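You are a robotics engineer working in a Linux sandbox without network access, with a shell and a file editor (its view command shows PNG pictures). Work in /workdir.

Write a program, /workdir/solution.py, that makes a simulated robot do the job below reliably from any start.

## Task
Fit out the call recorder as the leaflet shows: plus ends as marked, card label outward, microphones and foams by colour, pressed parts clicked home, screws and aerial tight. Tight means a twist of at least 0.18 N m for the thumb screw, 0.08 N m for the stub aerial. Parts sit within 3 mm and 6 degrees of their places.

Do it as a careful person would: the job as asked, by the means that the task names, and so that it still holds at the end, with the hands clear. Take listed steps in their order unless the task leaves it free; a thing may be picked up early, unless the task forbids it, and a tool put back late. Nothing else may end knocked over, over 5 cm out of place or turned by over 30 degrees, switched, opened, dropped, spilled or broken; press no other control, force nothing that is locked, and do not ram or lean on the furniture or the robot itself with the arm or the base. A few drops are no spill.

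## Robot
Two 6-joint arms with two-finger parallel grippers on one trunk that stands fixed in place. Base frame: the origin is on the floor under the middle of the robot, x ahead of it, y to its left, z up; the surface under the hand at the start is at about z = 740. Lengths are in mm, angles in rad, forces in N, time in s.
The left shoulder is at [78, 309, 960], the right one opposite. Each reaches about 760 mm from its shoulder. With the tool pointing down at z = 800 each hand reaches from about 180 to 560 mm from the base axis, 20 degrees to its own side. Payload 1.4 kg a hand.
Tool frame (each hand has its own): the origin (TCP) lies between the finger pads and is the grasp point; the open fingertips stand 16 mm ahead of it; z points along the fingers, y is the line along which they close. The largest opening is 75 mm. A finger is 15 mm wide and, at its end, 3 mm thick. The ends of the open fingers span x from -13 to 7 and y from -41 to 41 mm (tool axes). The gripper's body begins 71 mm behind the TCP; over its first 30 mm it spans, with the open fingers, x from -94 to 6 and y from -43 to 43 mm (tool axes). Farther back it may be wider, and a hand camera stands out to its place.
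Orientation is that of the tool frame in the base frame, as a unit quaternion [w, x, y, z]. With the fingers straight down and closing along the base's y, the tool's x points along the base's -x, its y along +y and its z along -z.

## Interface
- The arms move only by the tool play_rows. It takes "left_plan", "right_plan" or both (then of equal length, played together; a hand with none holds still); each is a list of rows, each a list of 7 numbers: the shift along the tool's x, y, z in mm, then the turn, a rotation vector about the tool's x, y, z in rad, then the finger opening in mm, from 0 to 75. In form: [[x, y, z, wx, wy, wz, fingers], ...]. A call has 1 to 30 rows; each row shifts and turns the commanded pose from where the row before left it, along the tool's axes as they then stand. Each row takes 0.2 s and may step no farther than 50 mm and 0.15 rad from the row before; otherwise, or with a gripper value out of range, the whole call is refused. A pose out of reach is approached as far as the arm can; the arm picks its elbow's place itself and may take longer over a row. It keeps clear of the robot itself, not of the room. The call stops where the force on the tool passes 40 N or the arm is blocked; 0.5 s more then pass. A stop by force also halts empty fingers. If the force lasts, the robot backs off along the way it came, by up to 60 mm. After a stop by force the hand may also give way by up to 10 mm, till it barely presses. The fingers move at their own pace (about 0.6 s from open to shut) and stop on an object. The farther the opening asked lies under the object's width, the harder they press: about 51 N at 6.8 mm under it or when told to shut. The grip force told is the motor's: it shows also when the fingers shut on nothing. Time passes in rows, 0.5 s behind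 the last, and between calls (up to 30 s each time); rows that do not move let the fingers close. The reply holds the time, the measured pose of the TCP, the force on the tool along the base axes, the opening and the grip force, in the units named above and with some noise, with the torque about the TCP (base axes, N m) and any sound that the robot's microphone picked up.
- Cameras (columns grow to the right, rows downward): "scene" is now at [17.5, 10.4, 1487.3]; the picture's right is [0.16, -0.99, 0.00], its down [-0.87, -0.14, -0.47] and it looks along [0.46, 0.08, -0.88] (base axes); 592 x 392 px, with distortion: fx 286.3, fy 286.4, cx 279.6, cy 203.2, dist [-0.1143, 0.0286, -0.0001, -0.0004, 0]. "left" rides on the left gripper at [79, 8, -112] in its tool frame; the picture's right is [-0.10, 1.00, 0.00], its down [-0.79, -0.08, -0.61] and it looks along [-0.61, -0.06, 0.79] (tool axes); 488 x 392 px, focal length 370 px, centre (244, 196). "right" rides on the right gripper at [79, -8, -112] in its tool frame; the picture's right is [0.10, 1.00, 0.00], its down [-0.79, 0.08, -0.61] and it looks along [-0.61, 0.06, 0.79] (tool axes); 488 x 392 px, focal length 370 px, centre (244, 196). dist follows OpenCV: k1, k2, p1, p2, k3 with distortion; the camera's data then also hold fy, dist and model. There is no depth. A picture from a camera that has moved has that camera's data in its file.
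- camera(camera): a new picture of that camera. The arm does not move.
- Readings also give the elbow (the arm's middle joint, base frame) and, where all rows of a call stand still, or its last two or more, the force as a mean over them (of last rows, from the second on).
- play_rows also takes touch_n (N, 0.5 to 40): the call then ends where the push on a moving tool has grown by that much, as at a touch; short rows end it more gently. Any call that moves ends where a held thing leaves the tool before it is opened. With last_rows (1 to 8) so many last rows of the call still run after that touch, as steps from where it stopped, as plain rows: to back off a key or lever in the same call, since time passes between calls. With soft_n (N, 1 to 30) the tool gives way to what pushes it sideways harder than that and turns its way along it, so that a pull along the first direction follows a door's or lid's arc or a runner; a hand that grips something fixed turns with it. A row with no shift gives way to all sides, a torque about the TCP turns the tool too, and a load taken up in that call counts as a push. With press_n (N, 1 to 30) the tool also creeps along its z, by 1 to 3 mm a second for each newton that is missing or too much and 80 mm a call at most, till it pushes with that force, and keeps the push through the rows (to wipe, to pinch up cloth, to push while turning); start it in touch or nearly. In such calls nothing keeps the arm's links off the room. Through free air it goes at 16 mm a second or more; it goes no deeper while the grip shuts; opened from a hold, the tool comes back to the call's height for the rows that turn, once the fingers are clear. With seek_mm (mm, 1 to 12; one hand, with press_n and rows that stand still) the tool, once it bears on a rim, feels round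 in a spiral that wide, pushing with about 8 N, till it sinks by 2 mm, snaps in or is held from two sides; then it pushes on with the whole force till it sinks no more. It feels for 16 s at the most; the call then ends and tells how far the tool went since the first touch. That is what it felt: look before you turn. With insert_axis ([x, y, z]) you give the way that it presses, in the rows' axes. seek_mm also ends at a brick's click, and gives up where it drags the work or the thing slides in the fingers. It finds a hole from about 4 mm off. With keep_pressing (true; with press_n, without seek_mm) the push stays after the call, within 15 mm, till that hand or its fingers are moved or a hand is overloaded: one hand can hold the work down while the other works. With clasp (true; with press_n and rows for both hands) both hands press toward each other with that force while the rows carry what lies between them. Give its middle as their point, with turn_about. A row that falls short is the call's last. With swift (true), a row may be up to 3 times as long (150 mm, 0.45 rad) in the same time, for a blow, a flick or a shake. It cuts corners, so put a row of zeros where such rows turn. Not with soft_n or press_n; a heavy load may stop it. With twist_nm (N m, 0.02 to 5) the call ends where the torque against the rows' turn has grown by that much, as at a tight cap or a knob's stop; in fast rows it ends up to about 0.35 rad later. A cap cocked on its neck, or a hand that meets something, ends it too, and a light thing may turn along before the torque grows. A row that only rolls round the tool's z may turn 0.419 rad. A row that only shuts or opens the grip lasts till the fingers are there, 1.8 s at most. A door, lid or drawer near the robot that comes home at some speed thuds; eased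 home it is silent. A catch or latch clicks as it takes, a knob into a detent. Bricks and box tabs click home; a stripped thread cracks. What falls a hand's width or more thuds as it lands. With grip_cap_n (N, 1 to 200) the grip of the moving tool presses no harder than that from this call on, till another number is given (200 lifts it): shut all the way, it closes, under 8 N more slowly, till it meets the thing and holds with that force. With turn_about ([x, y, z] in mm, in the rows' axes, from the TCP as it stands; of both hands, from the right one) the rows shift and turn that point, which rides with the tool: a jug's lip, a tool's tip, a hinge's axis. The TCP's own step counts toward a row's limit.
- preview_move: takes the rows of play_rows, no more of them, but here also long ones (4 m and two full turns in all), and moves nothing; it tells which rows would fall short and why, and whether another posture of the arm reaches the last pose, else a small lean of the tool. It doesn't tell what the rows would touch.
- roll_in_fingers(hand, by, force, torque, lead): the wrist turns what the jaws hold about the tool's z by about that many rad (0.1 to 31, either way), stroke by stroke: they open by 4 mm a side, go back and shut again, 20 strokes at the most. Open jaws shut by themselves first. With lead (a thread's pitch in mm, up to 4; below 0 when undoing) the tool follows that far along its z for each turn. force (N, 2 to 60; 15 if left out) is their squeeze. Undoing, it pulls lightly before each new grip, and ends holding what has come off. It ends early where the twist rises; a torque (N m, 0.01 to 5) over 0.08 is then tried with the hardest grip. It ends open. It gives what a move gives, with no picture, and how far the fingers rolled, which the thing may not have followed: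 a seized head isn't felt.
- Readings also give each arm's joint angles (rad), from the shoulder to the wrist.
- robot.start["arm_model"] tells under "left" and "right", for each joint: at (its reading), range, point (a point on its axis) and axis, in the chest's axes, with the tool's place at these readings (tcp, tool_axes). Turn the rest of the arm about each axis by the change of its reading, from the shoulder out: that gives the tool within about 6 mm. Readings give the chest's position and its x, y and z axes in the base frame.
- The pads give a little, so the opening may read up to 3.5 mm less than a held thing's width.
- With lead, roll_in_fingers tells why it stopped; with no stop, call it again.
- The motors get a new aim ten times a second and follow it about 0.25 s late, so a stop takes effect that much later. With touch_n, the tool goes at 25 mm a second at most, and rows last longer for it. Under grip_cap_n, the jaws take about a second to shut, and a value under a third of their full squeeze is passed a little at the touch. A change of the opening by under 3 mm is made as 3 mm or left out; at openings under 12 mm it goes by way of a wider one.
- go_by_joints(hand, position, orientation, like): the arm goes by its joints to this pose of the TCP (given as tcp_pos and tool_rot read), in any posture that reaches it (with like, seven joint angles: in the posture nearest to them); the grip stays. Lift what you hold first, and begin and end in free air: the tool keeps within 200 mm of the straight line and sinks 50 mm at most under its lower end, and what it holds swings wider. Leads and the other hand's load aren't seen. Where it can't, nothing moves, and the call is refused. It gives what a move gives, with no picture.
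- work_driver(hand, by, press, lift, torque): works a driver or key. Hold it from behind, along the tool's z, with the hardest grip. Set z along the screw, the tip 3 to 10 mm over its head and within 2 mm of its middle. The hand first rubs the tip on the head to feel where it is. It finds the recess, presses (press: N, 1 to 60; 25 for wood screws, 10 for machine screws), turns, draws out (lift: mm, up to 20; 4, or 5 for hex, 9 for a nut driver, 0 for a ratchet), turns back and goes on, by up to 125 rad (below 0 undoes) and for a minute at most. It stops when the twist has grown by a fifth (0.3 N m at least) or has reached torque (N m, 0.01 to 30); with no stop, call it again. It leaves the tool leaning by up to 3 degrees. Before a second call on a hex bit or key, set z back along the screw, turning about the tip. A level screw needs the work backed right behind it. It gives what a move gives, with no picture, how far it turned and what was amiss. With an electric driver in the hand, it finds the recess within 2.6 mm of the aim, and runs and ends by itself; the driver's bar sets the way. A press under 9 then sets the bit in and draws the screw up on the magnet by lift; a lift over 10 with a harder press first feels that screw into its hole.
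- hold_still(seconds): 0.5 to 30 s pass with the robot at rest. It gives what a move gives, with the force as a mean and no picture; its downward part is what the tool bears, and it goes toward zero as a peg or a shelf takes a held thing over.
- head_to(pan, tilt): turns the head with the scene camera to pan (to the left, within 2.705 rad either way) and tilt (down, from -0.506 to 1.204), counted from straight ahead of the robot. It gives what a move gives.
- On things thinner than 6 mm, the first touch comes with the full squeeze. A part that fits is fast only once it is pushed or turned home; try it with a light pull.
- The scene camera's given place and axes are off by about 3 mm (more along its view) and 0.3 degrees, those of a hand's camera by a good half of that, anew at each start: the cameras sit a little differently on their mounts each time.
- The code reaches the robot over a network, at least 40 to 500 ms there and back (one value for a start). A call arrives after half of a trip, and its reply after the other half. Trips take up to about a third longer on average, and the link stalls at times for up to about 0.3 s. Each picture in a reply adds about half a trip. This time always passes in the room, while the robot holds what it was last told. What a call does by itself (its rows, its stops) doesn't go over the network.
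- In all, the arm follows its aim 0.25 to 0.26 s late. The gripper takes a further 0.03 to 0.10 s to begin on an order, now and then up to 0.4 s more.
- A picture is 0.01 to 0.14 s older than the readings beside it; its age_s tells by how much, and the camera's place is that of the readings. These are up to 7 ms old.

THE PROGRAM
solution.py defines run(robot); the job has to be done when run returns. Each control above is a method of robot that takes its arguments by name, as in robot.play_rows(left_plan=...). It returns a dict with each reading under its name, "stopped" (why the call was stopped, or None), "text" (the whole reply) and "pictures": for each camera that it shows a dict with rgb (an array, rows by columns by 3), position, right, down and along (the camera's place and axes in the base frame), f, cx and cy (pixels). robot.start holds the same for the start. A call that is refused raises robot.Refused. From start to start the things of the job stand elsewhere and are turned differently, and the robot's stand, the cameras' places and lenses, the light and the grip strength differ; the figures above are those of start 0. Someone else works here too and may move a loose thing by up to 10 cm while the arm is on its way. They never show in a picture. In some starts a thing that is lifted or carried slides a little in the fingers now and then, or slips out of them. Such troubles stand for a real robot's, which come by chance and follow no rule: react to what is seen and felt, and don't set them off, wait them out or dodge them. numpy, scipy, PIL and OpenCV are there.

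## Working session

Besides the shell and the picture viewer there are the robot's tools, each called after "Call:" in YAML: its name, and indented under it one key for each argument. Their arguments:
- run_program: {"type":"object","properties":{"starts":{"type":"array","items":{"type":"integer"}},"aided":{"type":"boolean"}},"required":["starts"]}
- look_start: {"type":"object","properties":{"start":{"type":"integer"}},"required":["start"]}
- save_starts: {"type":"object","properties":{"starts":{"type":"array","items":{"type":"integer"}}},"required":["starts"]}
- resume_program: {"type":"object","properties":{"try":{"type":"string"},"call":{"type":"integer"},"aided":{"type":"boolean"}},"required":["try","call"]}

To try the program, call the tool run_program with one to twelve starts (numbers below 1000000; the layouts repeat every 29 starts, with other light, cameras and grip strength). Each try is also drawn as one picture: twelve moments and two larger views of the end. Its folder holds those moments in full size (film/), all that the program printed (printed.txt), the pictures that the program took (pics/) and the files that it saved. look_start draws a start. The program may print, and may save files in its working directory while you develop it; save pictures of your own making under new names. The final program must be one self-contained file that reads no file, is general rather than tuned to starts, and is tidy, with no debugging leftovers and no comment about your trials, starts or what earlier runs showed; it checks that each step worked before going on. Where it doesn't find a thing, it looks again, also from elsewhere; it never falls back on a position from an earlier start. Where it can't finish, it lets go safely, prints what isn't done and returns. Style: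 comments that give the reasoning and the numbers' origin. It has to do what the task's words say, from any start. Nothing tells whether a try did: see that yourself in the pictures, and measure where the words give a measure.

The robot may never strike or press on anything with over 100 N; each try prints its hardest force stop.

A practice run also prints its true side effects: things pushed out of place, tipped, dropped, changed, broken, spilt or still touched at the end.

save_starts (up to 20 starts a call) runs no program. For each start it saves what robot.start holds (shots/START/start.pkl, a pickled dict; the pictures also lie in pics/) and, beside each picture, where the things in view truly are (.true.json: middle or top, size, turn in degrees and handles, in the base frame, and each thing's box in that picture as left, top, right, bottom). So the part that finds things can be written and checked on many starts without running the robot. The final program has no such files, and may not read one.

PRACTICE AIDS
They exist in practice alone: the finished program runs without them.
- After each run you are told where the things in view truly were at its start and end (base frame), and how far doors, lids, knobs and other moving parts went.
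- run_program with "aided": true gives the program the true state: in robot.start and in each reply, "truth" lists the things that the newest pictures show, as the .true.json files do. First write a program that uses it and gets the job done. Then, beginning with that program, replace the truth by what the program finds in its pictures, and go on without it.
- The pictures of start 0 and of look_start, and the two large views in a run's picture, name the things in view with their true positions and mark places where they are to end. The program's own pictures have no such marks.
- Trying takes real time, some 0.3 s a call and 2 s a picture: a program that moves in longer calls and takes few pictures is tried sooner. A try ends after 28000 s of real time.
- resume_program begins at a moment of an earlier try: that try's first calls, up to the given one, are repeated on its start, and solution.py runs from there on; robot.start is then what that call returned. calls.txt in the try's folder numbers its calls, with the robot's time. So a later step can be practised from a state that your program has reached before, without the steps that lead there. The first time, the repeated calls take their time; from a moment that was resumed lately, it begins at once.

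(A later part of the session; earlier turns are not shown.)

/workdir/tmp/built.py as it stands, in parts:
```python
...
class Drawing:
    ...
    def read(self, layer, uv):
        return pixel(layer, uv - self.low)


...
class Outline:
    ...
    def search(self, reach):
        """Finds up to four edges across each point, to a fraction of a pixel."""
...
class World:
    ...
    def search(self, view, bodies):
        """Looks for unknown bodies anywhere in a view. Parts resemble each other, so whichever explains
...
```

```bash
cd /workdir; cat dev/p4_arm.py
```

```text
from p3_vision import *


def log(*a):  # DEV
    pass  # DEV


# --------------------------------------------------------------------- arm
# Joint angles q are counted from the posture with the upper arm upright and
# the tool straight down; the lengths are those of robot.start["arm_model"].
HALF = np.pi / 2
LOW = np.array([-2.58, -1.536, 0.035 - HALF, -1.536 - HALF, -1.536, -2.059])
HIGH = np.array([2.58, 2.059, 3.054 - HALF, 1.536 - HALF, 1.536, 2.059])
LINKS = [(Z, (0, 0, 0)), (Y, (20, 0, 0)), (Y, (0, 0, 264)), (Y, (245, 0, 60)), (X, (0, 0, -74)), (Z, (0, 0, 0))]
DOWN = turn(np.pi * Y)
FLANGE = DOWN @ shift(44, 0, 166.3)
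FOREARM, BEND = np.hypot(245, 60), np.arctan2(245, 60)
# The hand cameras' mean places on the tool; each start's own is measured.
MOUNT = {"left": shift(78.55, 8.07, -110.89) @ turn((-0.4940, -0.5450, 1.6024)),
         "right": shift(79.19, -7.81, -111.47) @ turn((-0.5327, -0.4831, 1.4159))}
# Measured on the joints: stiffness in N mm / rad; the lag behind the command that
# friction causes, its scatter, and half the play between motor and link, in rad.
STIFF = np.array([80, 80, 80, 10, 10, 10]) * 1e3
DRAG = np.array([5.5, 19, 14, 12, 12, 10]) * 1e-3
SCATTER = np.array([2.2, 5, 5, 4, 3.5, 3.5]) * 1e-3
PLAY = np.array([3, 0, 0, 0, 1.5, 1.5]) * 1e-3
# What a fit of joint offsets and the foot's place leaves over, in mm and rad.
STRAY = np.repeat([0.9, 0.0045], 3)
ROW_GRAIN = np.repeat([0.1, np.radians(0.01)], 3)       # the steps in which rows are taken
JOINT_SETS = [np.flatnonzero([k >> j & 1 for j in range(6)]) for k in range(1, 64)]


def chain(q):
    """The six joints' frames and the tool's, seen from the arm's foot."""
    frames, T = [], np.eye(4)
    for (axis, offset), angle in zip(LINKS, q):
        step = turn(axis * angle)
        step[:3, 3] = offset
        T = T @ step
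        frames.append(T)
    return frames + [T @ FLANGE]


def angles(T):
    """The inverse of chain() with the elbow up; None out of reach."""
    wrist = T[:3, 3] - T[:3, :3] @ (44, 0, 166.3)
    swing = np.arctan2(wrist[1], wrist[0])
    M = (turn(-swing * Z) @ T @ DOWN)[:3, :3]
    pitch = np.arctan2(M[0, 2], M[2, 2])
    x, z = np.hypot(*wrist[:2]) - 20 + 74 * np.sin(pitch), wrist[2] + 74 * np.cos(pitch)
    cos = (x * x + z * z - 264 ** 2 - FOREARM ** 2) / (2 * 264 * FOREARM)
    if abs(cos) > 1:
        return None
    elbow = np.arccos(cos)
    shoulder = np.arctan2(x, z) - np.arctan2(FOREARM * np.sin(elbow), 264 + FOREARM * cos)
    return np.array([swing, shoulder, elbow - BEND, pitch - shoulder - elbow + BEND,
                     np.arcsin(min(max(-M[1, 2], -1), 1)), np.arctan2(M[1, 0], M[1, 1])])


def slack(q):
    """How far a posture is from the joints' ends and from the stretched elbow."""
    return float(min((q - LOW).min(), (HIGH - q).min(), 0.35 * (q[2] + BEND - 0.12)))


def jacobian(frames, point):
    """Shift of a point, and the turn, for each joint (base axes)."""
    axes = np.array([F[:3, :3] @ axis for F, (axis, _) in zip(frames, LINKS)])
    return np.vstack([np.cross(axes, point - np.array([F[:3, 3] for F in frames[:6]])).T, axes.T])


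def finger_balls():
    """Balls (x, y, z, radius) that fill the finger on the +y side when shut."""
    balls = []
    for z in (14.8, 10, 5, 0, -6, -13, -21, -30, -40, -50, -60):
        far, inner, outer = (np.interp(z, SECTIONS[:, 0], SECTIONS[:, k]) for k in (1, 2, 3))
        r = (outer - inner) / 2
        balls += [(x, inner + r, z, r) for x in np.linspace(far + r, 6.4 - r, int((6.4 - far) / (4 + r)) + 1)]
    return np.array(balls)


FINGER = finger_balls()
PALM = np.array([(x, y, -86, 15) for x in (-79, -56, -33, -9) for y in (-29, -10, 10, 29)]
                + [(x, y, z, 4) for x in (-90, 2) for y in np.linspace(-40, 40, 7) for z in (-75, -97)]
                + [(x, y, z, r) for x, z, r in ((-86, -67, 7), (-74, -56, 6)) for y in np.linspace(-36, 36, 7)]     # a rack
                + [(-44, 0, z, 34) for z in (-115, -140, -166)]
                + [(x, 0, -124, 10) for x in range(-5, 80, 14)]       # the camera's stalk
                + [(86, 0, -122, 26)], float)                         # the camera, on either hand


def hand_balls(opening):
    finger = FINGER + (0, opening / 2, 0, 0)
    return np.vstack([finger, finger * (1, -1, 1, 1), PALM])


def moved(T, balls):
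    return np.c_[apply(T, balls[:, :3]), balls[:, 3]]


def read_pose(reply, name):
    T = shift(reply[name + "_tcp_pos"])
    T[:3, :3] = Rotation.from_quat(np.roll(reply[name + "_tool_rot"], -1)).as_matrix()
    return T


def camera_pose(picture):
    return frame(picture["right"], picture["along"], picture["position"])


def solids_of(kind, pose):
    return [(pose @ local, half, is_round) for local, half, is_round in kind.solids]


class Obstacles:
    """Boxes and cylinders, as (pose, half sizes, is round), and the table."""

    def __init__(self, solids, balls=None):
        self.poses = np.array([s[0] for s in solids]).reshape(-1, 4, 4)
        self.half = np.array([s[1] for s in solids], float).reshape(-1, 3)
        self.round = np.array([s[2] for s in solids], bool)
        self.span = np.einsum("kij,kj->ki", np.abs(self.poses[:, :3, :3]), self.half)
        self.balls = balls      # the other arm

    def distances(self, balls, far=30.0, table=True):
        """Each ball's distance from the nearest obstacle, `far` at most."""
        p, r = balls[:, :3], balls[:, 3]
        out = np.minimum(p[:, 2] - TABLE, far + r) if table else far + r
        close = (np.abs(p[:, None] - self.poses[:, :3, 3]) < self.span + (r + far)[:, None, None]).all(-1)
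        i, k = np.nonzero(close)
        local = np.abs(np.einsum("ni,nij->nj", p[i] - self.poses[k, :3, 3], self.poses[k, :3, :3]))
        local[:, 0] = np.where(self.round[k], np.hypot(local[:, 0], local[:, 1]), local[:, 0])
        local[self.round[k], 1] = -1e3
        d = local - self.half[k]
        np.minimum.at(out, i, np.sqrt((np.maximum(d, 0) ** 2).sum(1)) + np.minimum(d.max(1, initial=-1e3), 0))
        if self.balls is not None:
            # The robot keeps its arms apart by itself; 20 mm more spares it that.
            big = np.flatnonzero(r > 12)
            apart = np.linalg.norm(p[big, None] - self.balls[:, :3], axis=-1) - self.balls[:, 3]
            out[big] = np.minimum(out[big], apart.min(1) - 20)
        return out - r

    def clearance(self, balls, **options):
        return float(self.distances(balls, **options).min())


class Belief:
    """A Kalman filter over the errors of arms, cameras and things. Each look
    ties a thing to a camera, and so mends both by what is least sure."""

    def __init__(self):
        self.cov, self.nodes = np.zeros((0, 0)), []

    def add(self, node, spread):
        """Gives a node its slot among the errors, which scatter by `spread`."""
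        node.slot = slice(len(self.cov), len(self.cov) + len(spread))
        self.cov = np.pad(self.cov, (0, len(spread)))
        self.nodes.append(node)
        self.reset(node.slot, spread)

    def reset(self, slot, spread):
        self.cov[slot] = self.cov[:, slot] = 0
        self.loosen(slot, spread)

    def loosen(self, slot, spread):
        self.cov[slot, slot] += np.diag(np.square(spread))

    def update(self, A, S, x, C):
        """A maps the errors to a motion of covariance S, which was found to be x with covariance C."""
        K = self.cov @ A.T @ np.linalg.inv(S)
        self.cov -= K @ (S - C) @ K.T
        self.cov = (self.cov + self.cov.T) / 2
        for node in self.nodes:
            node.correct(K[node.slot] @ x)


class Body:
    """A thing or the head's camera. It lies at `local` on its parent: the
    base (None), another thing or a hand."""

    def __init__(self, belief, name, kind=None):
        self.belief, self.name, self.kind = belief, name, kind
        self.parent, self.local = None, np.eye(4)
        self.known = self.sure = self.fitted = False        # sure: a hand's camera has seen it there
        self.unseen = None      # which spots of the table are still to be searched for it
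        self.perch = None       # a place where it may turn up, though it can't rest on any top there
        belief.add(self, np.zeros(6))

    @property
    def base(self):
        return np.eye(4) if self.parent is None else self.parent.pose

    @property
    def pose(self):
        return self.base @ self.local

    @property
    def centre(self):
        return apply(self.pose, self.kind.middle if self.kind else np.zeros(3))

    @property
    def item(self):
        pinched = self.kind.soft and isinstance(self.parent, Arm)
        return dented(self.kind.mesh, self.parent.width) if pinched else self.kind.mesh, self.pose

    def rides(self, other):
        return self.parent is other or (isinstance(self.parent, Body) and self.parent.rides(other))

    def put(self, pose, spread, parent=None):
        """Sets the pose, with its scatter in the parent's axes."""
        self.parent, self.known = parent, True
        self.local = inv(self.base) @ pose
        self.belief.reset(self.slot, spread)

    def motion(self, point):
        """How each error of the filter moves a point of this body."""
        A = np.zeros((6, len(self.belief.cov))) if self.parent is None else self.parent.motion(point)
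        A[:, self.slot] = lever(self.base, self.centre, point)
        return A

    def correct(self, x):
        self.local = about(apply(self.local, self.kind.middle if self.kind else np.zeros(3)), x) @ self.local


class Arm:
    """One arm. All poses are true ones: the readings' errors (an offset on each
    joint, a misplaced foot and a stray rest at the tool) are measured by eye."""

    def __init__(self, robot, belief, name):
        self.robot, self.belief, self.name = robot, belief, name
        self.side = 1 if name == "left" else -1
        self.stand = shift(60, 300 * self.side, 960)
        # The errors' means and scatter were measured. The wrist errs most, by some degrees;
        # but with the arm straight ahead the fingertips lie within some mm of their reading.
        self.error, self.q = np.zeros(18), angles(shift(300, 0, -80) @ DOWN)
        belief.add(self, np.r_[0.012, 0.01, 0.012, 0.06, 0.04, 0.05, 16, 5, 4, 0.004, 0.008, 0.003, STRAY])
        self.correct(0.015 * (np.eye(18)[1] - np.eye(18)[10]))
        A = self.motion(self.pose[:3, 3])[:3]
        S = A @ belief.cov @ A.T
        belief.update(A, S, np.zeros(3), np.linalg.inv(np.linalg.inv(S) + np.eye(3) / 2.5 ** 2))
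        self.mount, self.astray = MOUNT[name], slice(self.slot.stop - 6, self.slot.stop)
        self.drag, self.bias = DRAG.copy(), np.zeros(6)     # each joint's lag is learnt: bias +- drag
        self.heard = ""
        self.load, self.load_at = np.zeros(3), np.zeros(3)      # the force it is to exert, and where on the tool
        self.take(robot.start)
        self.grip = min(self.width, 75)
        self.start_anew()

    def start_anew(self):
        """Takes the commanded joint angles, and the pose that the rows add up to, from the readings."""
        self.aim, self.sent = self.motors.copy(), chain(self.motors)[-1]

    def correct(self, x):
        self.error = self.error + x
        self.foot, self.stray = self.stand @ nudge(self.error[6:12]), nudge(self.error[12:])

    def motion(self, point):
        frames, A = self.frames(self.q), np.zeros((6, len(self.belief.cov)))
        A[:, self.slot] = np.hstack([jacobian(frames, point), lever(self.foot, self.foot[:3, 3], point),
                                     lever(frames[-1], frames[-1][:3, 3], point)])
        return A

    def take(self, reply):
        s, a = self.side, np.radians(np.degrees(reply[self.name + "_joint angles"]).round(1))
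        self.weigh(np.array([-s * a[0], a[1], a[3] - HALF, a[4] - HALF, s * (a[5] - HALF), s * a[6]]),
                   read_pose(reply, self.name))
        self.width = reply[self.name + "_grip_width"]
        self.reply = reply

    def weigh(self, q, read):
        """The angles come in steps of 0.1 degrees (0.6 mrad of error), the tool's
        place to 0.1 mm and its turn to 0.8 mrad; all are weighed together."""
        frames = [self.stand @ F for F in chain(q)]
        T = frames[-1]
        J, noise = jacobian(frames, T[:3, 3]), np.diag((np.repeat([0.1, 8e-4], 3) / 6e-4) ** 2)
        self.motors = q + J.T @ np.linalg.solve(J @ J.T + noise, np.r_[(read - T)[:3, 3], rotvec(read @ inv(T))])
        q = np.clip(self.q, self.motors - PLAY, self.motors + PLAY)
        # The stray error and the bias belong to a posture, so they fade as the arm moves on.
        keep = np.exp(-norm(q - self.q) / 0.7)
        self.belief.cov[self.astray] *= keep
        self.belief.cov[:, self.astray] *= keep
        self.belief.loosen(self.astray, STRAY * np.sqrt(1 - keep ** 2))
        self.correct(np.r_[np.zeros(12), (keep - 1) * self.error[12:]])
        self.q, self.bias = q, self.bias * keep

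    def frames(self, q):
        frames = [self.foot @ F for F in chain(q + self.error[:6])]
        return frames[:6] + [frames[6] @ self.stray]

    @property
    def pose(self):
        return self.frames(self.q)[-1]

    @property
    def told(self):
        """The tool's pose as the robot itself reckons it."""
        return self.stand @ chain(self.motors)[-1]

    def solve(self, T, margin=0.07):
        """The readings that put the tool at T, if it can go there."""
        q = angles(inv(self.foot) @ T @ inv(self.stray))
        if q is None or slack(q) < margin or slack(q - self.error[:6]) < margin:
            return None
        return q - self.error[:6]

    def balls(self, q, hand, told=False):
        """The arm as balls, given those that ride on the tool: where it truly is, or where the readings tell."""
        frames = [self.stand @ F for F in chain(q)] if told else self.frames(q)
        shoulder, elbow, wrist, bend = (frames[k][:3, 3] for k in (1, 2, 3, 4))
        along = np.linspace(0.2, 1, 5)[:, None]
        links = np.vstack([shoulder + (elbow - shoulder) * along, elbow + (wrist - elbow) * along,
                           bend + 40 * frames[3][:3, 0]])
        return np.vstack([moved(frames[-1], hand), np.c_[links, np.full(len(links), 46)]])

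    def play(self, aims, **options):
        """Sends commanded joint angles as rows, cut to the rows' limits."""
        rows, last = [], self.aim
        for aim in aims:
            # A command beyond the joints' ends would be cut short, and the count of rows lost.
            aim = np.clip(aim, np.maximum(LOW + 0.01, [-9, -9, 0.1 - BEND, -9, -9, -9]), HIGH - 0.01)
            n = int(np.abs(aim - last).max() / 0.14) + 1
            while True:
                poses = [chain(last + (aim - last) * k / n)[-1] for k in range(1, n + 1)]
                if all(norm(s[:3]) < 48 and norm(s[3:]) < 0.145 for s in map(gap, [self.sent] + poses, poses)):
                    break
                n += 1
            for T in poses:
                # The robot rounds each row. What is lost so goes into the next one, lest it add up.
                row = np.rint(gap(self.sent, T) / ROW_GRAIN) * ROW_GRAIN
                rows.append([*map(float, row), float(self.grip)])
                self.sent = self.sent @ nudge(row)
            last = aim
        self.aim = last.copy()
        for k in range(0, len(rows), 30):
            self.take(self.robot.play_rows(**{self.name + "_plan": rows[k:k + 30]}, **options))
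            self.heard += self.reply["text"]
            if self.reply["stopped"]:
                self.start_anew()       # as the robot does after a stop
                return False
            if "out of reach" in self.reply["text"]:
                self.resync()
                self.reply["stopped"] = "a row fell short"
                return False
        return True

    def resync(self):
        """Rows are relative, so where the command isn't known it is set anew."""
        T = self.told
        quaternion = np.roll(Rotation.from_matrix(T[:3, :3]).as_quat(), 1)
        try:
            reply = self.robot.go_by_joints(hand=self.name, position=T[:3, 3].tolist(), orientation=quaternion.tolist(),
                                            like=self.reply[self.name + "_joint angles"])
        except self.robot.Refused:
            return      # too near to the trunk or the other arm; the next time will do
        self.start_anew()
        self.take(reply)

    def sag(self, q):
        """What the command must lead by, friction aside, for the joints to bear the load."""
        frames = self.frames(q)
        return self.bias + self.load @ jacobian(frames, apply(frames[-1], self.load_at))[:3] / STIFF

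    def follow(self, path, rest=2, **options):
        """Goes along joint angles, leading each joint by its friction."""
        aims, last, full = [], self.q, self.drag + PLAY
        lead = np.clip(self.aim - self.q - self.sag(self.q), -full, full)
        for q in path:
            lead = np.where(np.abs(q - last) > 1e-3, np.sign(q - last) * full, lead)
            aims.append(q + lead + self.sag(q))
            last = q
        return self.play(aims + aims[-1:] * rest, **options)

    def step(self, joints, moves, rows=1):
        """Moves these joints alone. The others are eased toward the middle of their friction, which holds them."""
        sag, shares = self.sag(self.q), np.minimum(np.arange(1, rows + 3) / rows, 1)[:, None]
        lead = np.clip(self.aim - self.motors - sag, -0.4 * self.drag, 0.4 * self.drag)
        aims = np.tile(self.motors + sag + lead, (rows + 2, 1))
        aims[:, joints] = (self.q + sag)[joints] + shares * moves + np.sign(moves) * (self.drag + PLAY)[joints]
        return self.play(aims)

    def trim(self, tip, goal, within, tries=8, drift=(0, 0)):
        """Brings the tool's point `tip` to where it is at the pose `goal`, within so much sideways
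        (of a line that drifts by `drift` for each mm down), in height, in tilt and in yaw. The joints
        stick and slip, so each try moves only those that will do and that scatter least.
        Returns the last miss, in units of `within`."""
        scale = np.eye(6)
        scale[:2, 2] = drift
        scale /= np.array(within)[[0, 0, 1, 2, 2, 3], None]

        def size(e):
            return max(norm(e[:2]), abs(e[2]), norm(e[3:5]), abs(e[5]))

        stuck = 0
        for k in range(tries + 1):
            frames = self.frames(self.q)
            point = apply(frames[-1], tip)
            miss = scale @ np.r_[apply(goal, tip) - point, rotvec(goal @ inv(frames[-1]))]
            log("   trim", miss / np.diag(scale) * (1, 1, 1, 1e3, 1e3, 1e3), self.bias * 1e3)  # DEV
            if size(miss) < 1 or k == tries:
                break
            J, options = scale @ jacobian(frames, point), []
            for joints in JOINT_SETS:
                moves = np.linalg.lstsq(J[:, joints], miss, rcond=None)[0]
                rest = size(miss - J[:, joints] @ moves)
                cost = 30 * max(rest - 0.8, 0) + rest + norm(J[:, joints] * SCATTER[joints]) + 5 * norm(moves)
                options.append((cost, joints, moves))
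            _, joints, moves = min(options, key=lambda o: o[0])
            log("     move", joints + 1, moves * 1e3)  # DEV
            before, ways = self.motors, np.sign(moves)
            if np.abs(moves).max() > 0.15 or stuck > 2 or not self.step(joints, moves):
                break
            # A hand that stays far off, try after try, rests on something.
            stuck = stuck + 1 if norm(self.motors - before) < 0.15 * norm(moves) and norm(moves) > 0.012 else 0
            late = (self.aim - self.motors - self.sag(self.q))[joints] - ways * self.drag[joints]
            late = np.clip(late + 4e-3 * ways * (np.abs(self.motors - before)[joints] < 1e-3), -0.01, 0.01)
            self.bias[joints] = np.clip(self.bias[joints] + 0.35 * late, -0.035, 0.035)      # more than that is a touch
            self.drag[joints] = np.clip(self.drag[joints] + 0.12 * ways * late, 0.6 * DRAG[joints], 1.5 * DRAG[joints])
        return size(miss)

    def arc(self, tip):
        """Where the point `tip` goes, and the shoulder's turn, for each mm that the shoulder alone lowers it."""
        frames = self.frames(self.q)
        way = jacobian(frames, apply(frames[-1], tip))[:3, 1]
        return way / -way[2], 1 / -way[2]

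    def dip(self, tip, depth):
        """Lowers the hand, 5 mm a row, by the shoulder alone, which keeps the other joints where they were trimmed."""
        return self.step([1], np.array([depth * self.arc(tip)[1]]), 1 + int(max(depth, 0) / 5))

    def unload(self):
        """Draws the shoulder up by less than its friction: the hand stays, but presses with some 1.5 N only."""
        return self.play([self.motors + self.sag(self.q) - self.drag * [0, 0.6, 0, 0, 0, 0]] * 3)

    def bear(self, tip, q, forces):
        """Stays at the angles q and pushes down at `tip` with each force in turn. Every joint
        gets just the lead that its share of the force needs, so nothing is shoved sideways."""
        frames = self.frames(q)
        share = -jacobian(frames, apply(frames[-1], tip))[2] / STIFF
        return self.play([q + self.sag(q) + share * f + np.clip(share * f, -DRAG, DRAG) * [0, 1, 1, 0, 0, 0]
                          for f in forces])

    def line(self, T, step=15.0):
        """Joint angles along the straight way to T; None if it leaves the reach."""
        start = self.pose
        way = gap(start, T)
        n = int(max(norm(way[:3]) / step, norm(way[3:]) / min(step / 70, 0.08))) + 1
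        path = [self.solve(start @ nudge(way * k / n), 0.02) for k in range(1, n + 1)]
        return None if any(q is None for q in path) else path

    def set_grip(self, opening, **options):
        self.grip = opening
        return self.play([self.aim], **options)
```

View /workdir/tmp/a.png

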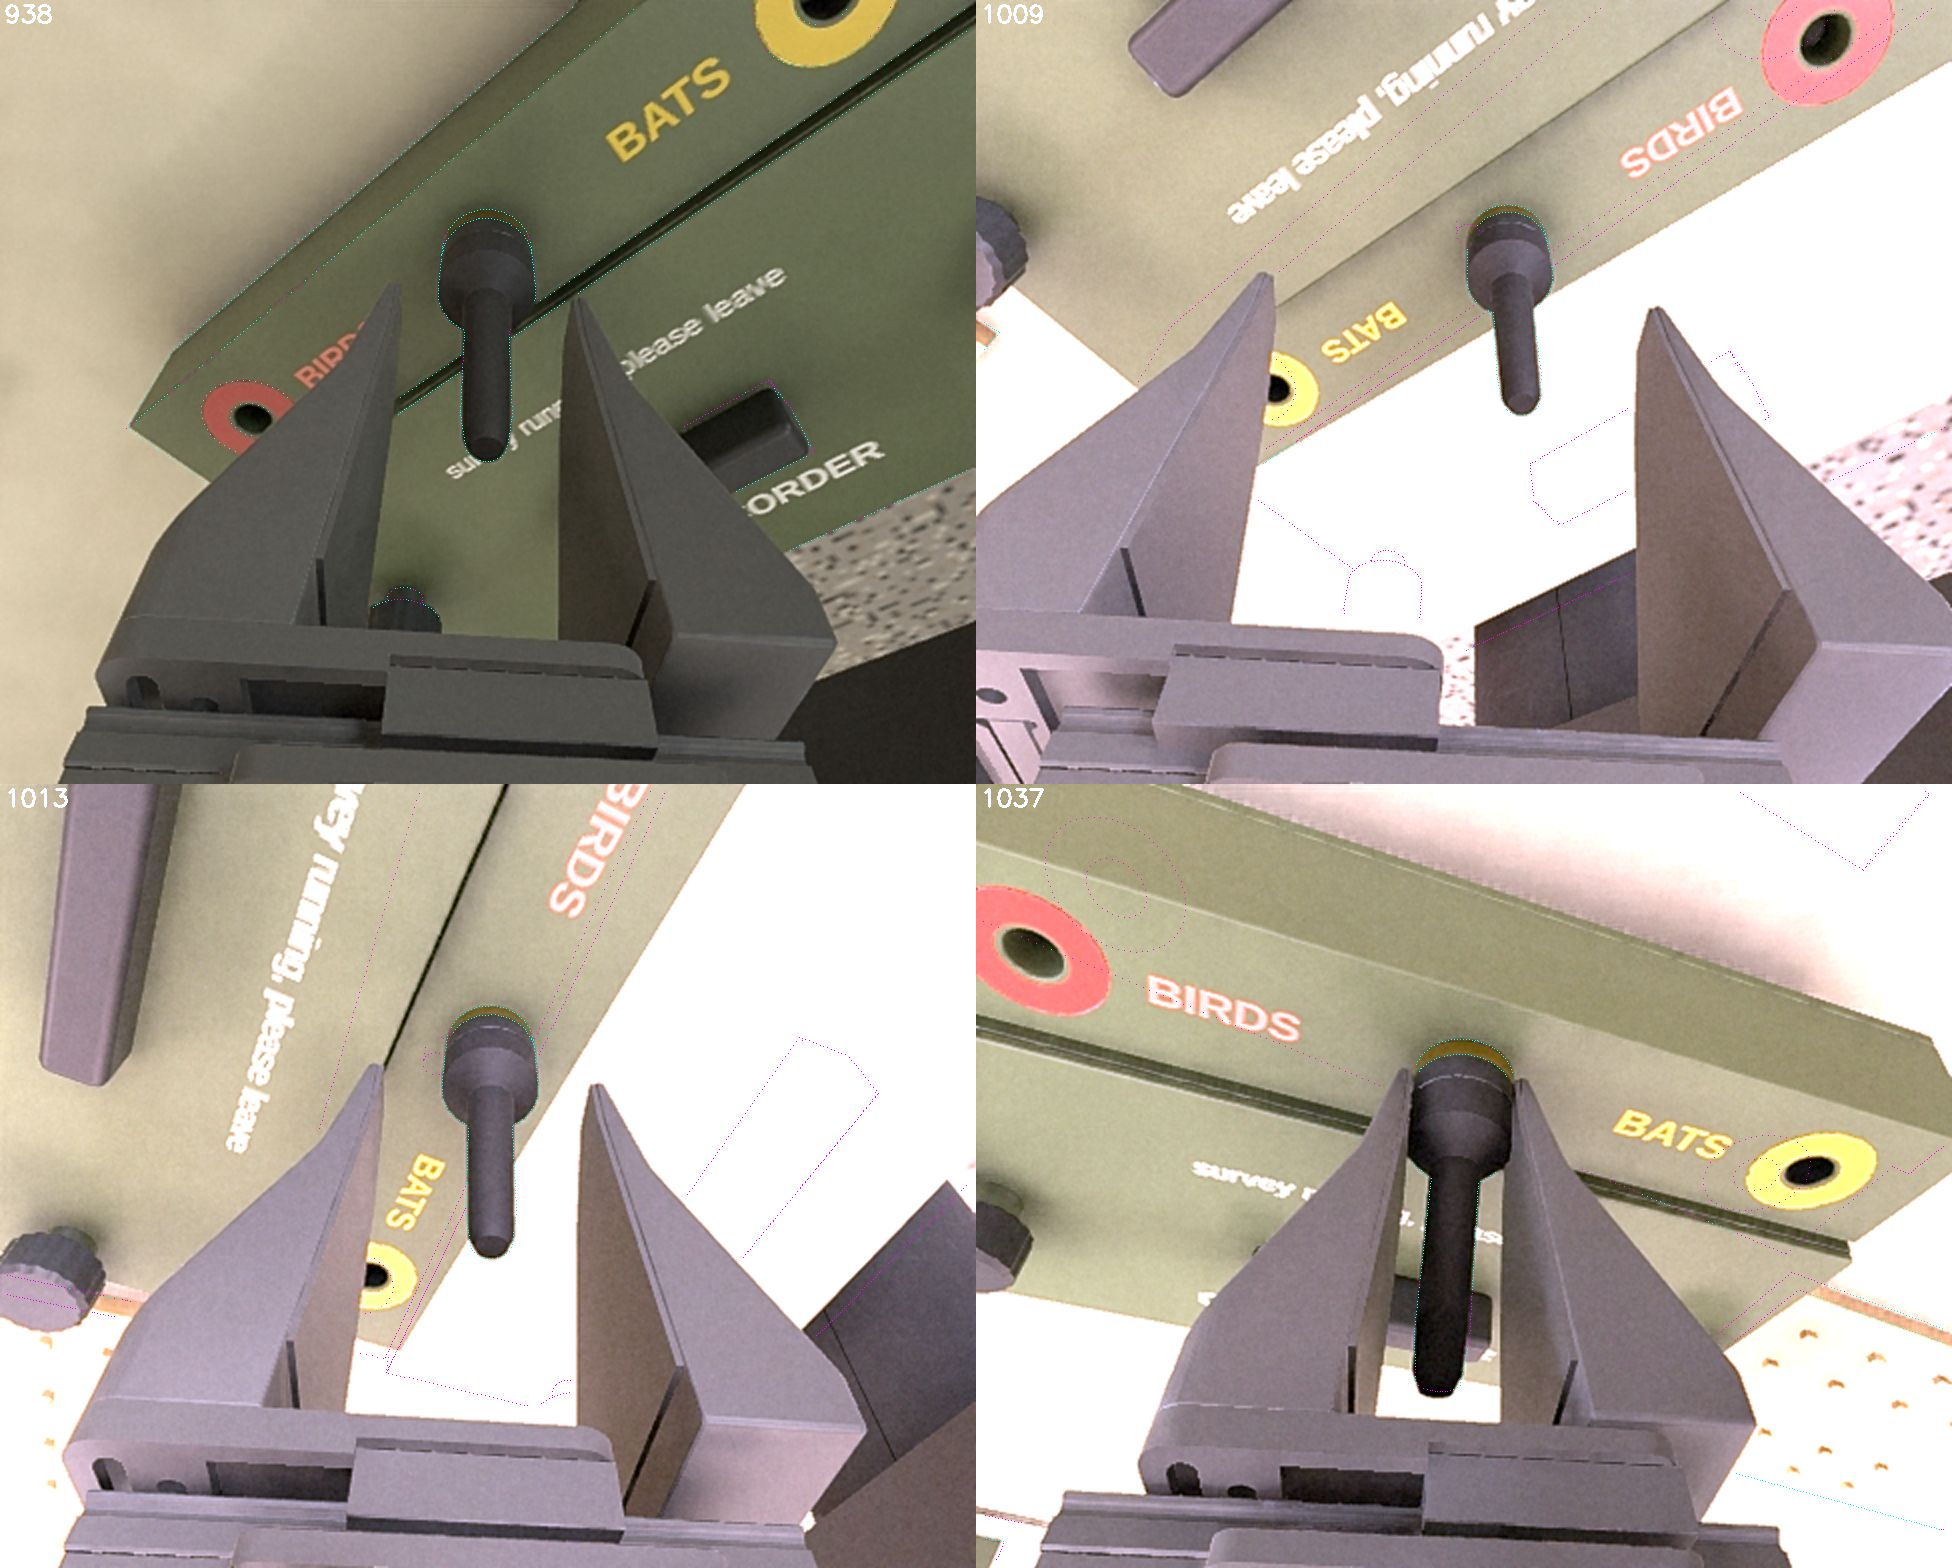

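```bash
cd /workdir; grep -n "" runs/039_start1011/log.txt | awk -F'[][ ]' '{ if ($2>=980 && $2<=1003) print }' | cut -c1-200 | head -50; ls runs/039_start1011 runs/039_start1011/state | head -30
```

```text
897:[980 1811] shut 20.2 16.1
898:[982 1818]  stroke 5 0.18 21.2 [ 0.98 -0.96  3.63  0.    0.   -0.04] [2.7, -0.1, 0.8] 20.6 
899:[985 1827]    trim [  8.86  15.39   0.4   29.67 -26.79  97.06] [-0. -0.  0. -0.  0. -0.]
900:[985 1827]      move [1 4 6] [ 27.8  -41.49  77.56]
901:[986 1828]    trim [  8.23  13.68   0.18  48.56 -14.63  52.75] [ 3.5 -0.   0.  -3.5  0.   3.5]
902:[986 1828]      move [1 4 5 6] [ 12.54 -43.57  19.88  53.01]
903:[987 1829]    trim [  7.01   4.72   0.68  36.55  -9.9  -15.21] [ 1.86 -0.    0.   -6.73  3.5   3.85]
904:[987 1829]      move [1 4 5] [ -6.07 -34.47  14.35]
905:[988 1830]    trim [  6.9    4.99   1.79  21.97 -15.75  -5.55] [  3.01  -0.     0.   -10.06   3.08   3.75]
906:[988 1830]      move [2 4 5 6] [ -6.07 -27.5    5.05   9.4 ]
907:[989 1832]    trim [  6.91   4.44   1.88  19.68 -16.19 -15.17] [  2.96  -1.77   0.   -13.41   4.1    3.63]
908:[990 1833] shut 20.5 16.8
909:[991 1836]  stroke 6 0.15 22.2 [ 7.04  9.94  3.3  -0.05  0.03 -0.04] [-3.6, -3.1, 2.2] 20.7 
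910:[994 1840]    trim [  6.47   6.62   3.18  16.05 -25.81  19.17] [ 0.15 -0.09  0.   -0.67  0.2   0.18]
911:[994 1840]      move [1 2 4 6] [  7.69 -10.35 -23.42  17.95]
912:[995 1841]    trim [  6.96   4.59   3.03  17.05 -23.36  -1.1 ] [ 0.4  -2.88  0.   -4.16  0.2   1.81]
913:[995 1841]      move [2 4 5 6] [-10.02 -24.22   2.79   9.04]
914:[996 1842]    trim [  6.89   4.38   2.98  16.4  -23.44  -6.15] [ 0.4  -6.36  0.   -7.63  0.99  3.2 ]
915:[996 1842]      move [2 4 6] [ -9.55 -22.26  19.09]
916:[997 1844]    trim [  7.01   4.26   2.48  16.42 -23.92 -18.81] [  0.39  -8.66   0.   -10.98   0.98   5.41]
917:[997 1844]      move [2 4] [ -7.69 -26.9 ]
918:[998 1845]    trim [  6.97   4.22   0.92  13.88 -19.25 -19.16] [  0.39  -8.52   0.   -14.34   0.96   5.34]
919:[999 1846] shut 20.4 18.9
920:[1000 1848]  stroke 7 0.2 23.2 [10.8   9.63  2.57 -0.04  0.03 -0.04] [-4.1, -3.0, 2.4] 20.7 
921:[1002 1851] !! Trying again: the aerial does not turn true
runs/039_start1011:
calls.txt
film
film.png
log.txt
ov
pics
printed.txt
solution.py
state

runs/039_start1011/state:
0045.pkl
0066.pkl
0103.pkl
0125.pkl
0154.pkl
0165.pkl
0188.pkl
0209.pkl
0249.pkl
0265.pkl
0285.pkl
0303.pkl
0328.pkl
0346.pkl
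0377.pkl
0410.pkl
0430.pkl
0448.pkl
```

```bash
cd /workdir; cat > tmp/turned.py <<'E'
import re,glob,sys
for d in sorted(glob.glob('runs/03[3-9]_start*')):
    try: L=open(d+'/log.txt').read().split('\n')
    except: continue
    last=None; tw=[]; out=[]
    for l in L:
        m=re.search(r' stroke (\d+) ([\d.]+) ([\d.]+)',l)
        if m: tw.append((float(m[2]),float(m[3])))
        if ' check ' in l:
            m=re.findall(r'\[(-?[\d.]+), (-?[\d.]+), (-?[\d.]+)\] yaw (-?[\d.]+)',l)
            if len(m)>=2:
                c=[float(x) for x in m[-1]]
                if tw and last:
                    dy=(c[3]-last[3]+180)%360-180
                    hot=[t for t in tw if t[0]>0.105]
                    out.append(f"{l.split()[3][:3]} dyaw {dy:.0f} d {abs(c[0]-last[0])+abs(c[1]-last[1]):.0f} "+' '.join(f'{a:.2f}@{b:.1f}' for a,b in hot))
                last=c
            tw=[]
    print(d[5:], ' | '.join(out))
E
python tmp/turned.py | cut -c1-260; grep -n "weight\|^CASE\|^LID" dev/p2_models.py | head -20
```

```text
033_start76 
033_start77 
033_start80 
033_start90 
034_start103 scr dyaw 0 d 1 0.48@36.0 0.39@37.0 | scr dyaw 0 d 0 0.49@32.8 0.25@33.8 0.26@34.7 0.50@35.7 | aer dyaw 0 d 0 0.17@18.0 0.15@20.0 0.13@21.0 0.15@22.0 0.19@23.0
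034_start104 scr dyaw 0 d 0 0.28@33.3 0.39@34.3 | scr dyaw 0 d 1 0.32@35.2 0.39@36.1 | aer dyaw 0 d 0 0.25@17.7 0.28@18.6
034_start107 scr dyaw -1 d 1 0.30@38.2 0.44@39.2 | scr dyaw 0 d 1 0.29@35.5 0.40@36.5 | aer dyaw 0 d 1 0.14@17.6 0.18@20.1 0.18@21.0
034_start110 scr dyaw 0 d 1 0.30@39.0 0.36@39.9 | scr dyaw 0 d 0 0.48@34.5 0.23@35.4 0.37@36.4 | aer dyaw 0 d 0 0.23@19.7 0.14@20.6 0.23@21.6
034_start112 scr dyaw 0 d 0 0.48@35.3 0.20@36.2 0.28@37.2 | scr dyaw 0 d 1 0.42@34.2 0.49@35.2 | aer dyaw 0 d 0 0.24@17.7 0.19@18.6
034_start115 scr dyaw 0 d 0 0.43@35.0 0.27@36.0 | scr dyaw 0 d 0 0.52@35.1 0.52@36.0 | aer dyaw 0 d 0 0.19@19.9 0.15@20.9 0.18@21.9
034_start87 scr dyaw 1 d 3 0.17@34.1 0.54@34.9 0.57@35.7 | scr dyaw -1 d 1 0.53@35.1 0.53@36.0 | aer dyaw 0 d 0 0.23@17.8 0.18@18.8
034_start89 scr dyaw 0 d 1 0.35@33.3 0.19@34.2 0.21@35.2 0.27@36.2 | scr dyaw 0 d 0 0.37@31.7 0.31@32.6 | aer dyaw 0 d 0 0.20@17.6 0.18@18.5
034_start92 scr dyaw 0 d 1 0.31@36.2 0.30@37.2 | scr dyaw 0 d 0 0.32@35.4 0.44@36.3 | aer dyaw 0 d 0 0.16@18.0 0.24@21.6 0.23@22.6
034_start94 scr dyaw 0 d 1 0.36@37.9 0.16@38.9 0.45@39.8 | scr dyaw -1 d 0 0.51@35.2 0.26@36.2 0.66@37.1 | aer dyaw 0 d 0 0.12@19.9 0.18@23.2 0.16@24.2 0.27@25.1
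034_start96 scr dyaw 0 d 0 0.42@39.0 0.24@40.0 0.27@41.0 | scr dyaw 0 d 0 0.23@35.4 0.43@40.6 0.31@41.6 | aer dyaw 0 d 0 0.19@17.7 0.23@18.7
034_start97 scr dyaw 0 d 1 0.26@38.6 0.39@42.1 0.59@43.0 | scr dyaw 0 d 0 0.39@34.8 0.37@35.8 | aer dyaw 0 d 0 0.21@17.9 0.12@18.9 0.20@19.9
035_start115 
035_start60 
035_start89 
035_start92 
038_start1010 
038_start1011 
038_start89 
039_start1004 scr dyaw 0 d 2 0.45@38.3 0.36@39.3 | scr dyaw 0 d 0 0.30@38.2 0.40@39.1 | aer dyaw 0 d 0 0.22@20.0 0.16@20.9 0.21@21.9
039_start1010 scr dyaw 0 d 0 0.42@35.9 0.34@37.0 | scr dyaw 0 d 0 0.37@32.0 0.31@32.9 | aer dyaw 0 d 0 0.18@17.6 0.15@18.5 0.15@19.5 0.14@20.4 0.23@21.4
039_start1011 scr dyaw 0 d 0 0.44@33.3 0.26@34.2 0.44@35.2 | scr dyaw 0 d 0 0.33@37.8 0.64@38.7
039_start116 scr dyaw 1 d 0 0.42@34.2 0.29@35.2 | scr dyaw 0 d 0 0.12@35.1 0.34@40.3 0.31@41.2 | aer dyaw 0 d 0 0.24@17.7 0.17@18.7
039_start117 scr dyaw 0 d 0 0.35@33.2 0.22@34.2 0.40@35.1 | scr dyaw 0 d 1 0.36@35.2 0.45@36.1 | aer dyaw 0 d 1 0.19@17.9 0.16@18.9 0.21@19.9
039_start118 scr dyaw 0 d 1 0.43@33.3 0.39@34.2 | scr dyaw 0 d 0 0.49@31.8 0.41@32.6 | aer dyaw 0 d 0 0.15@17.6 0.18@21.1 0.22@22.1
039_start120 scr dyaw 0 d 0 0.36@35.3 0.47@36.2 | scr dyaw 0 d 1 0.46@35.6 0.26@36.5 0.34@37.5 | aer dyaw 0 d 0 0.22@17.6 0.20@18.5
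039_start122 scr dyaw 0 d 1 0.54@36.0 0.32@36.9 | scr dyaw 0 d 0 0.25@35.2 0.45@38.7 0.56@39.6 | aer dyaw 0 d 0 0.30@17.5 0.17@18.4
039_start123 scr dyaw 0 d 2 0.48@35.0 0.25@36.0 0.28@37.0 | scr dyaw 0 d 0 0.27@38.3 0.41@39.3 | aer dyaw 0 d 0 0.22@19.9 0.16@20.9 0.20@21.9
039_start125 scr dyaw 0 d 0 0.51@36.1 0.27@37.1 | scr dyaw 0 d 0 0.29@35.2 0.28@36.2 | aer dyaw 0 d 0 0.14@18.3 0.17@20.5 0.18@21.4
039_start127 scr dyaw 0 d 1 0.33@36.1 0.31@37.1 | scr dyaw 0 d 0 0.32@34.1 0.26@35.0 0.39@35.8 | aer dyaw -1 d 3 0.13@17.7 0.64@21.2 0.17@22.1
039_start129 scr dyaw 0 d 0 0.29@33.3 0.47@34.3 | scr dyaw 0 d 0 0.13@31.0 0.57@33.2 0.61@34.0 | aer dyaw 0 d 0 0.18@17.6 0.15@18.6 0.14@19.5 0.16@20.5 0.23@21.5
37:    def __init__(self, mesh, solids, rests=((0, None),), turns=1, weight=0.0):
38:        self.mesh, self.solids, self.weight = mesh, solids, weight      # the weight in N, where it matters
88:    return Kind(m.done(creases=True), solids, weight=8.5)
100:    return Kind(m.done(creases=True), solids, weight=2.2)
164:CASE, LID, LEAFLET, CARD = make_case(), make_lid(), make_leaflet(), make_card()
```

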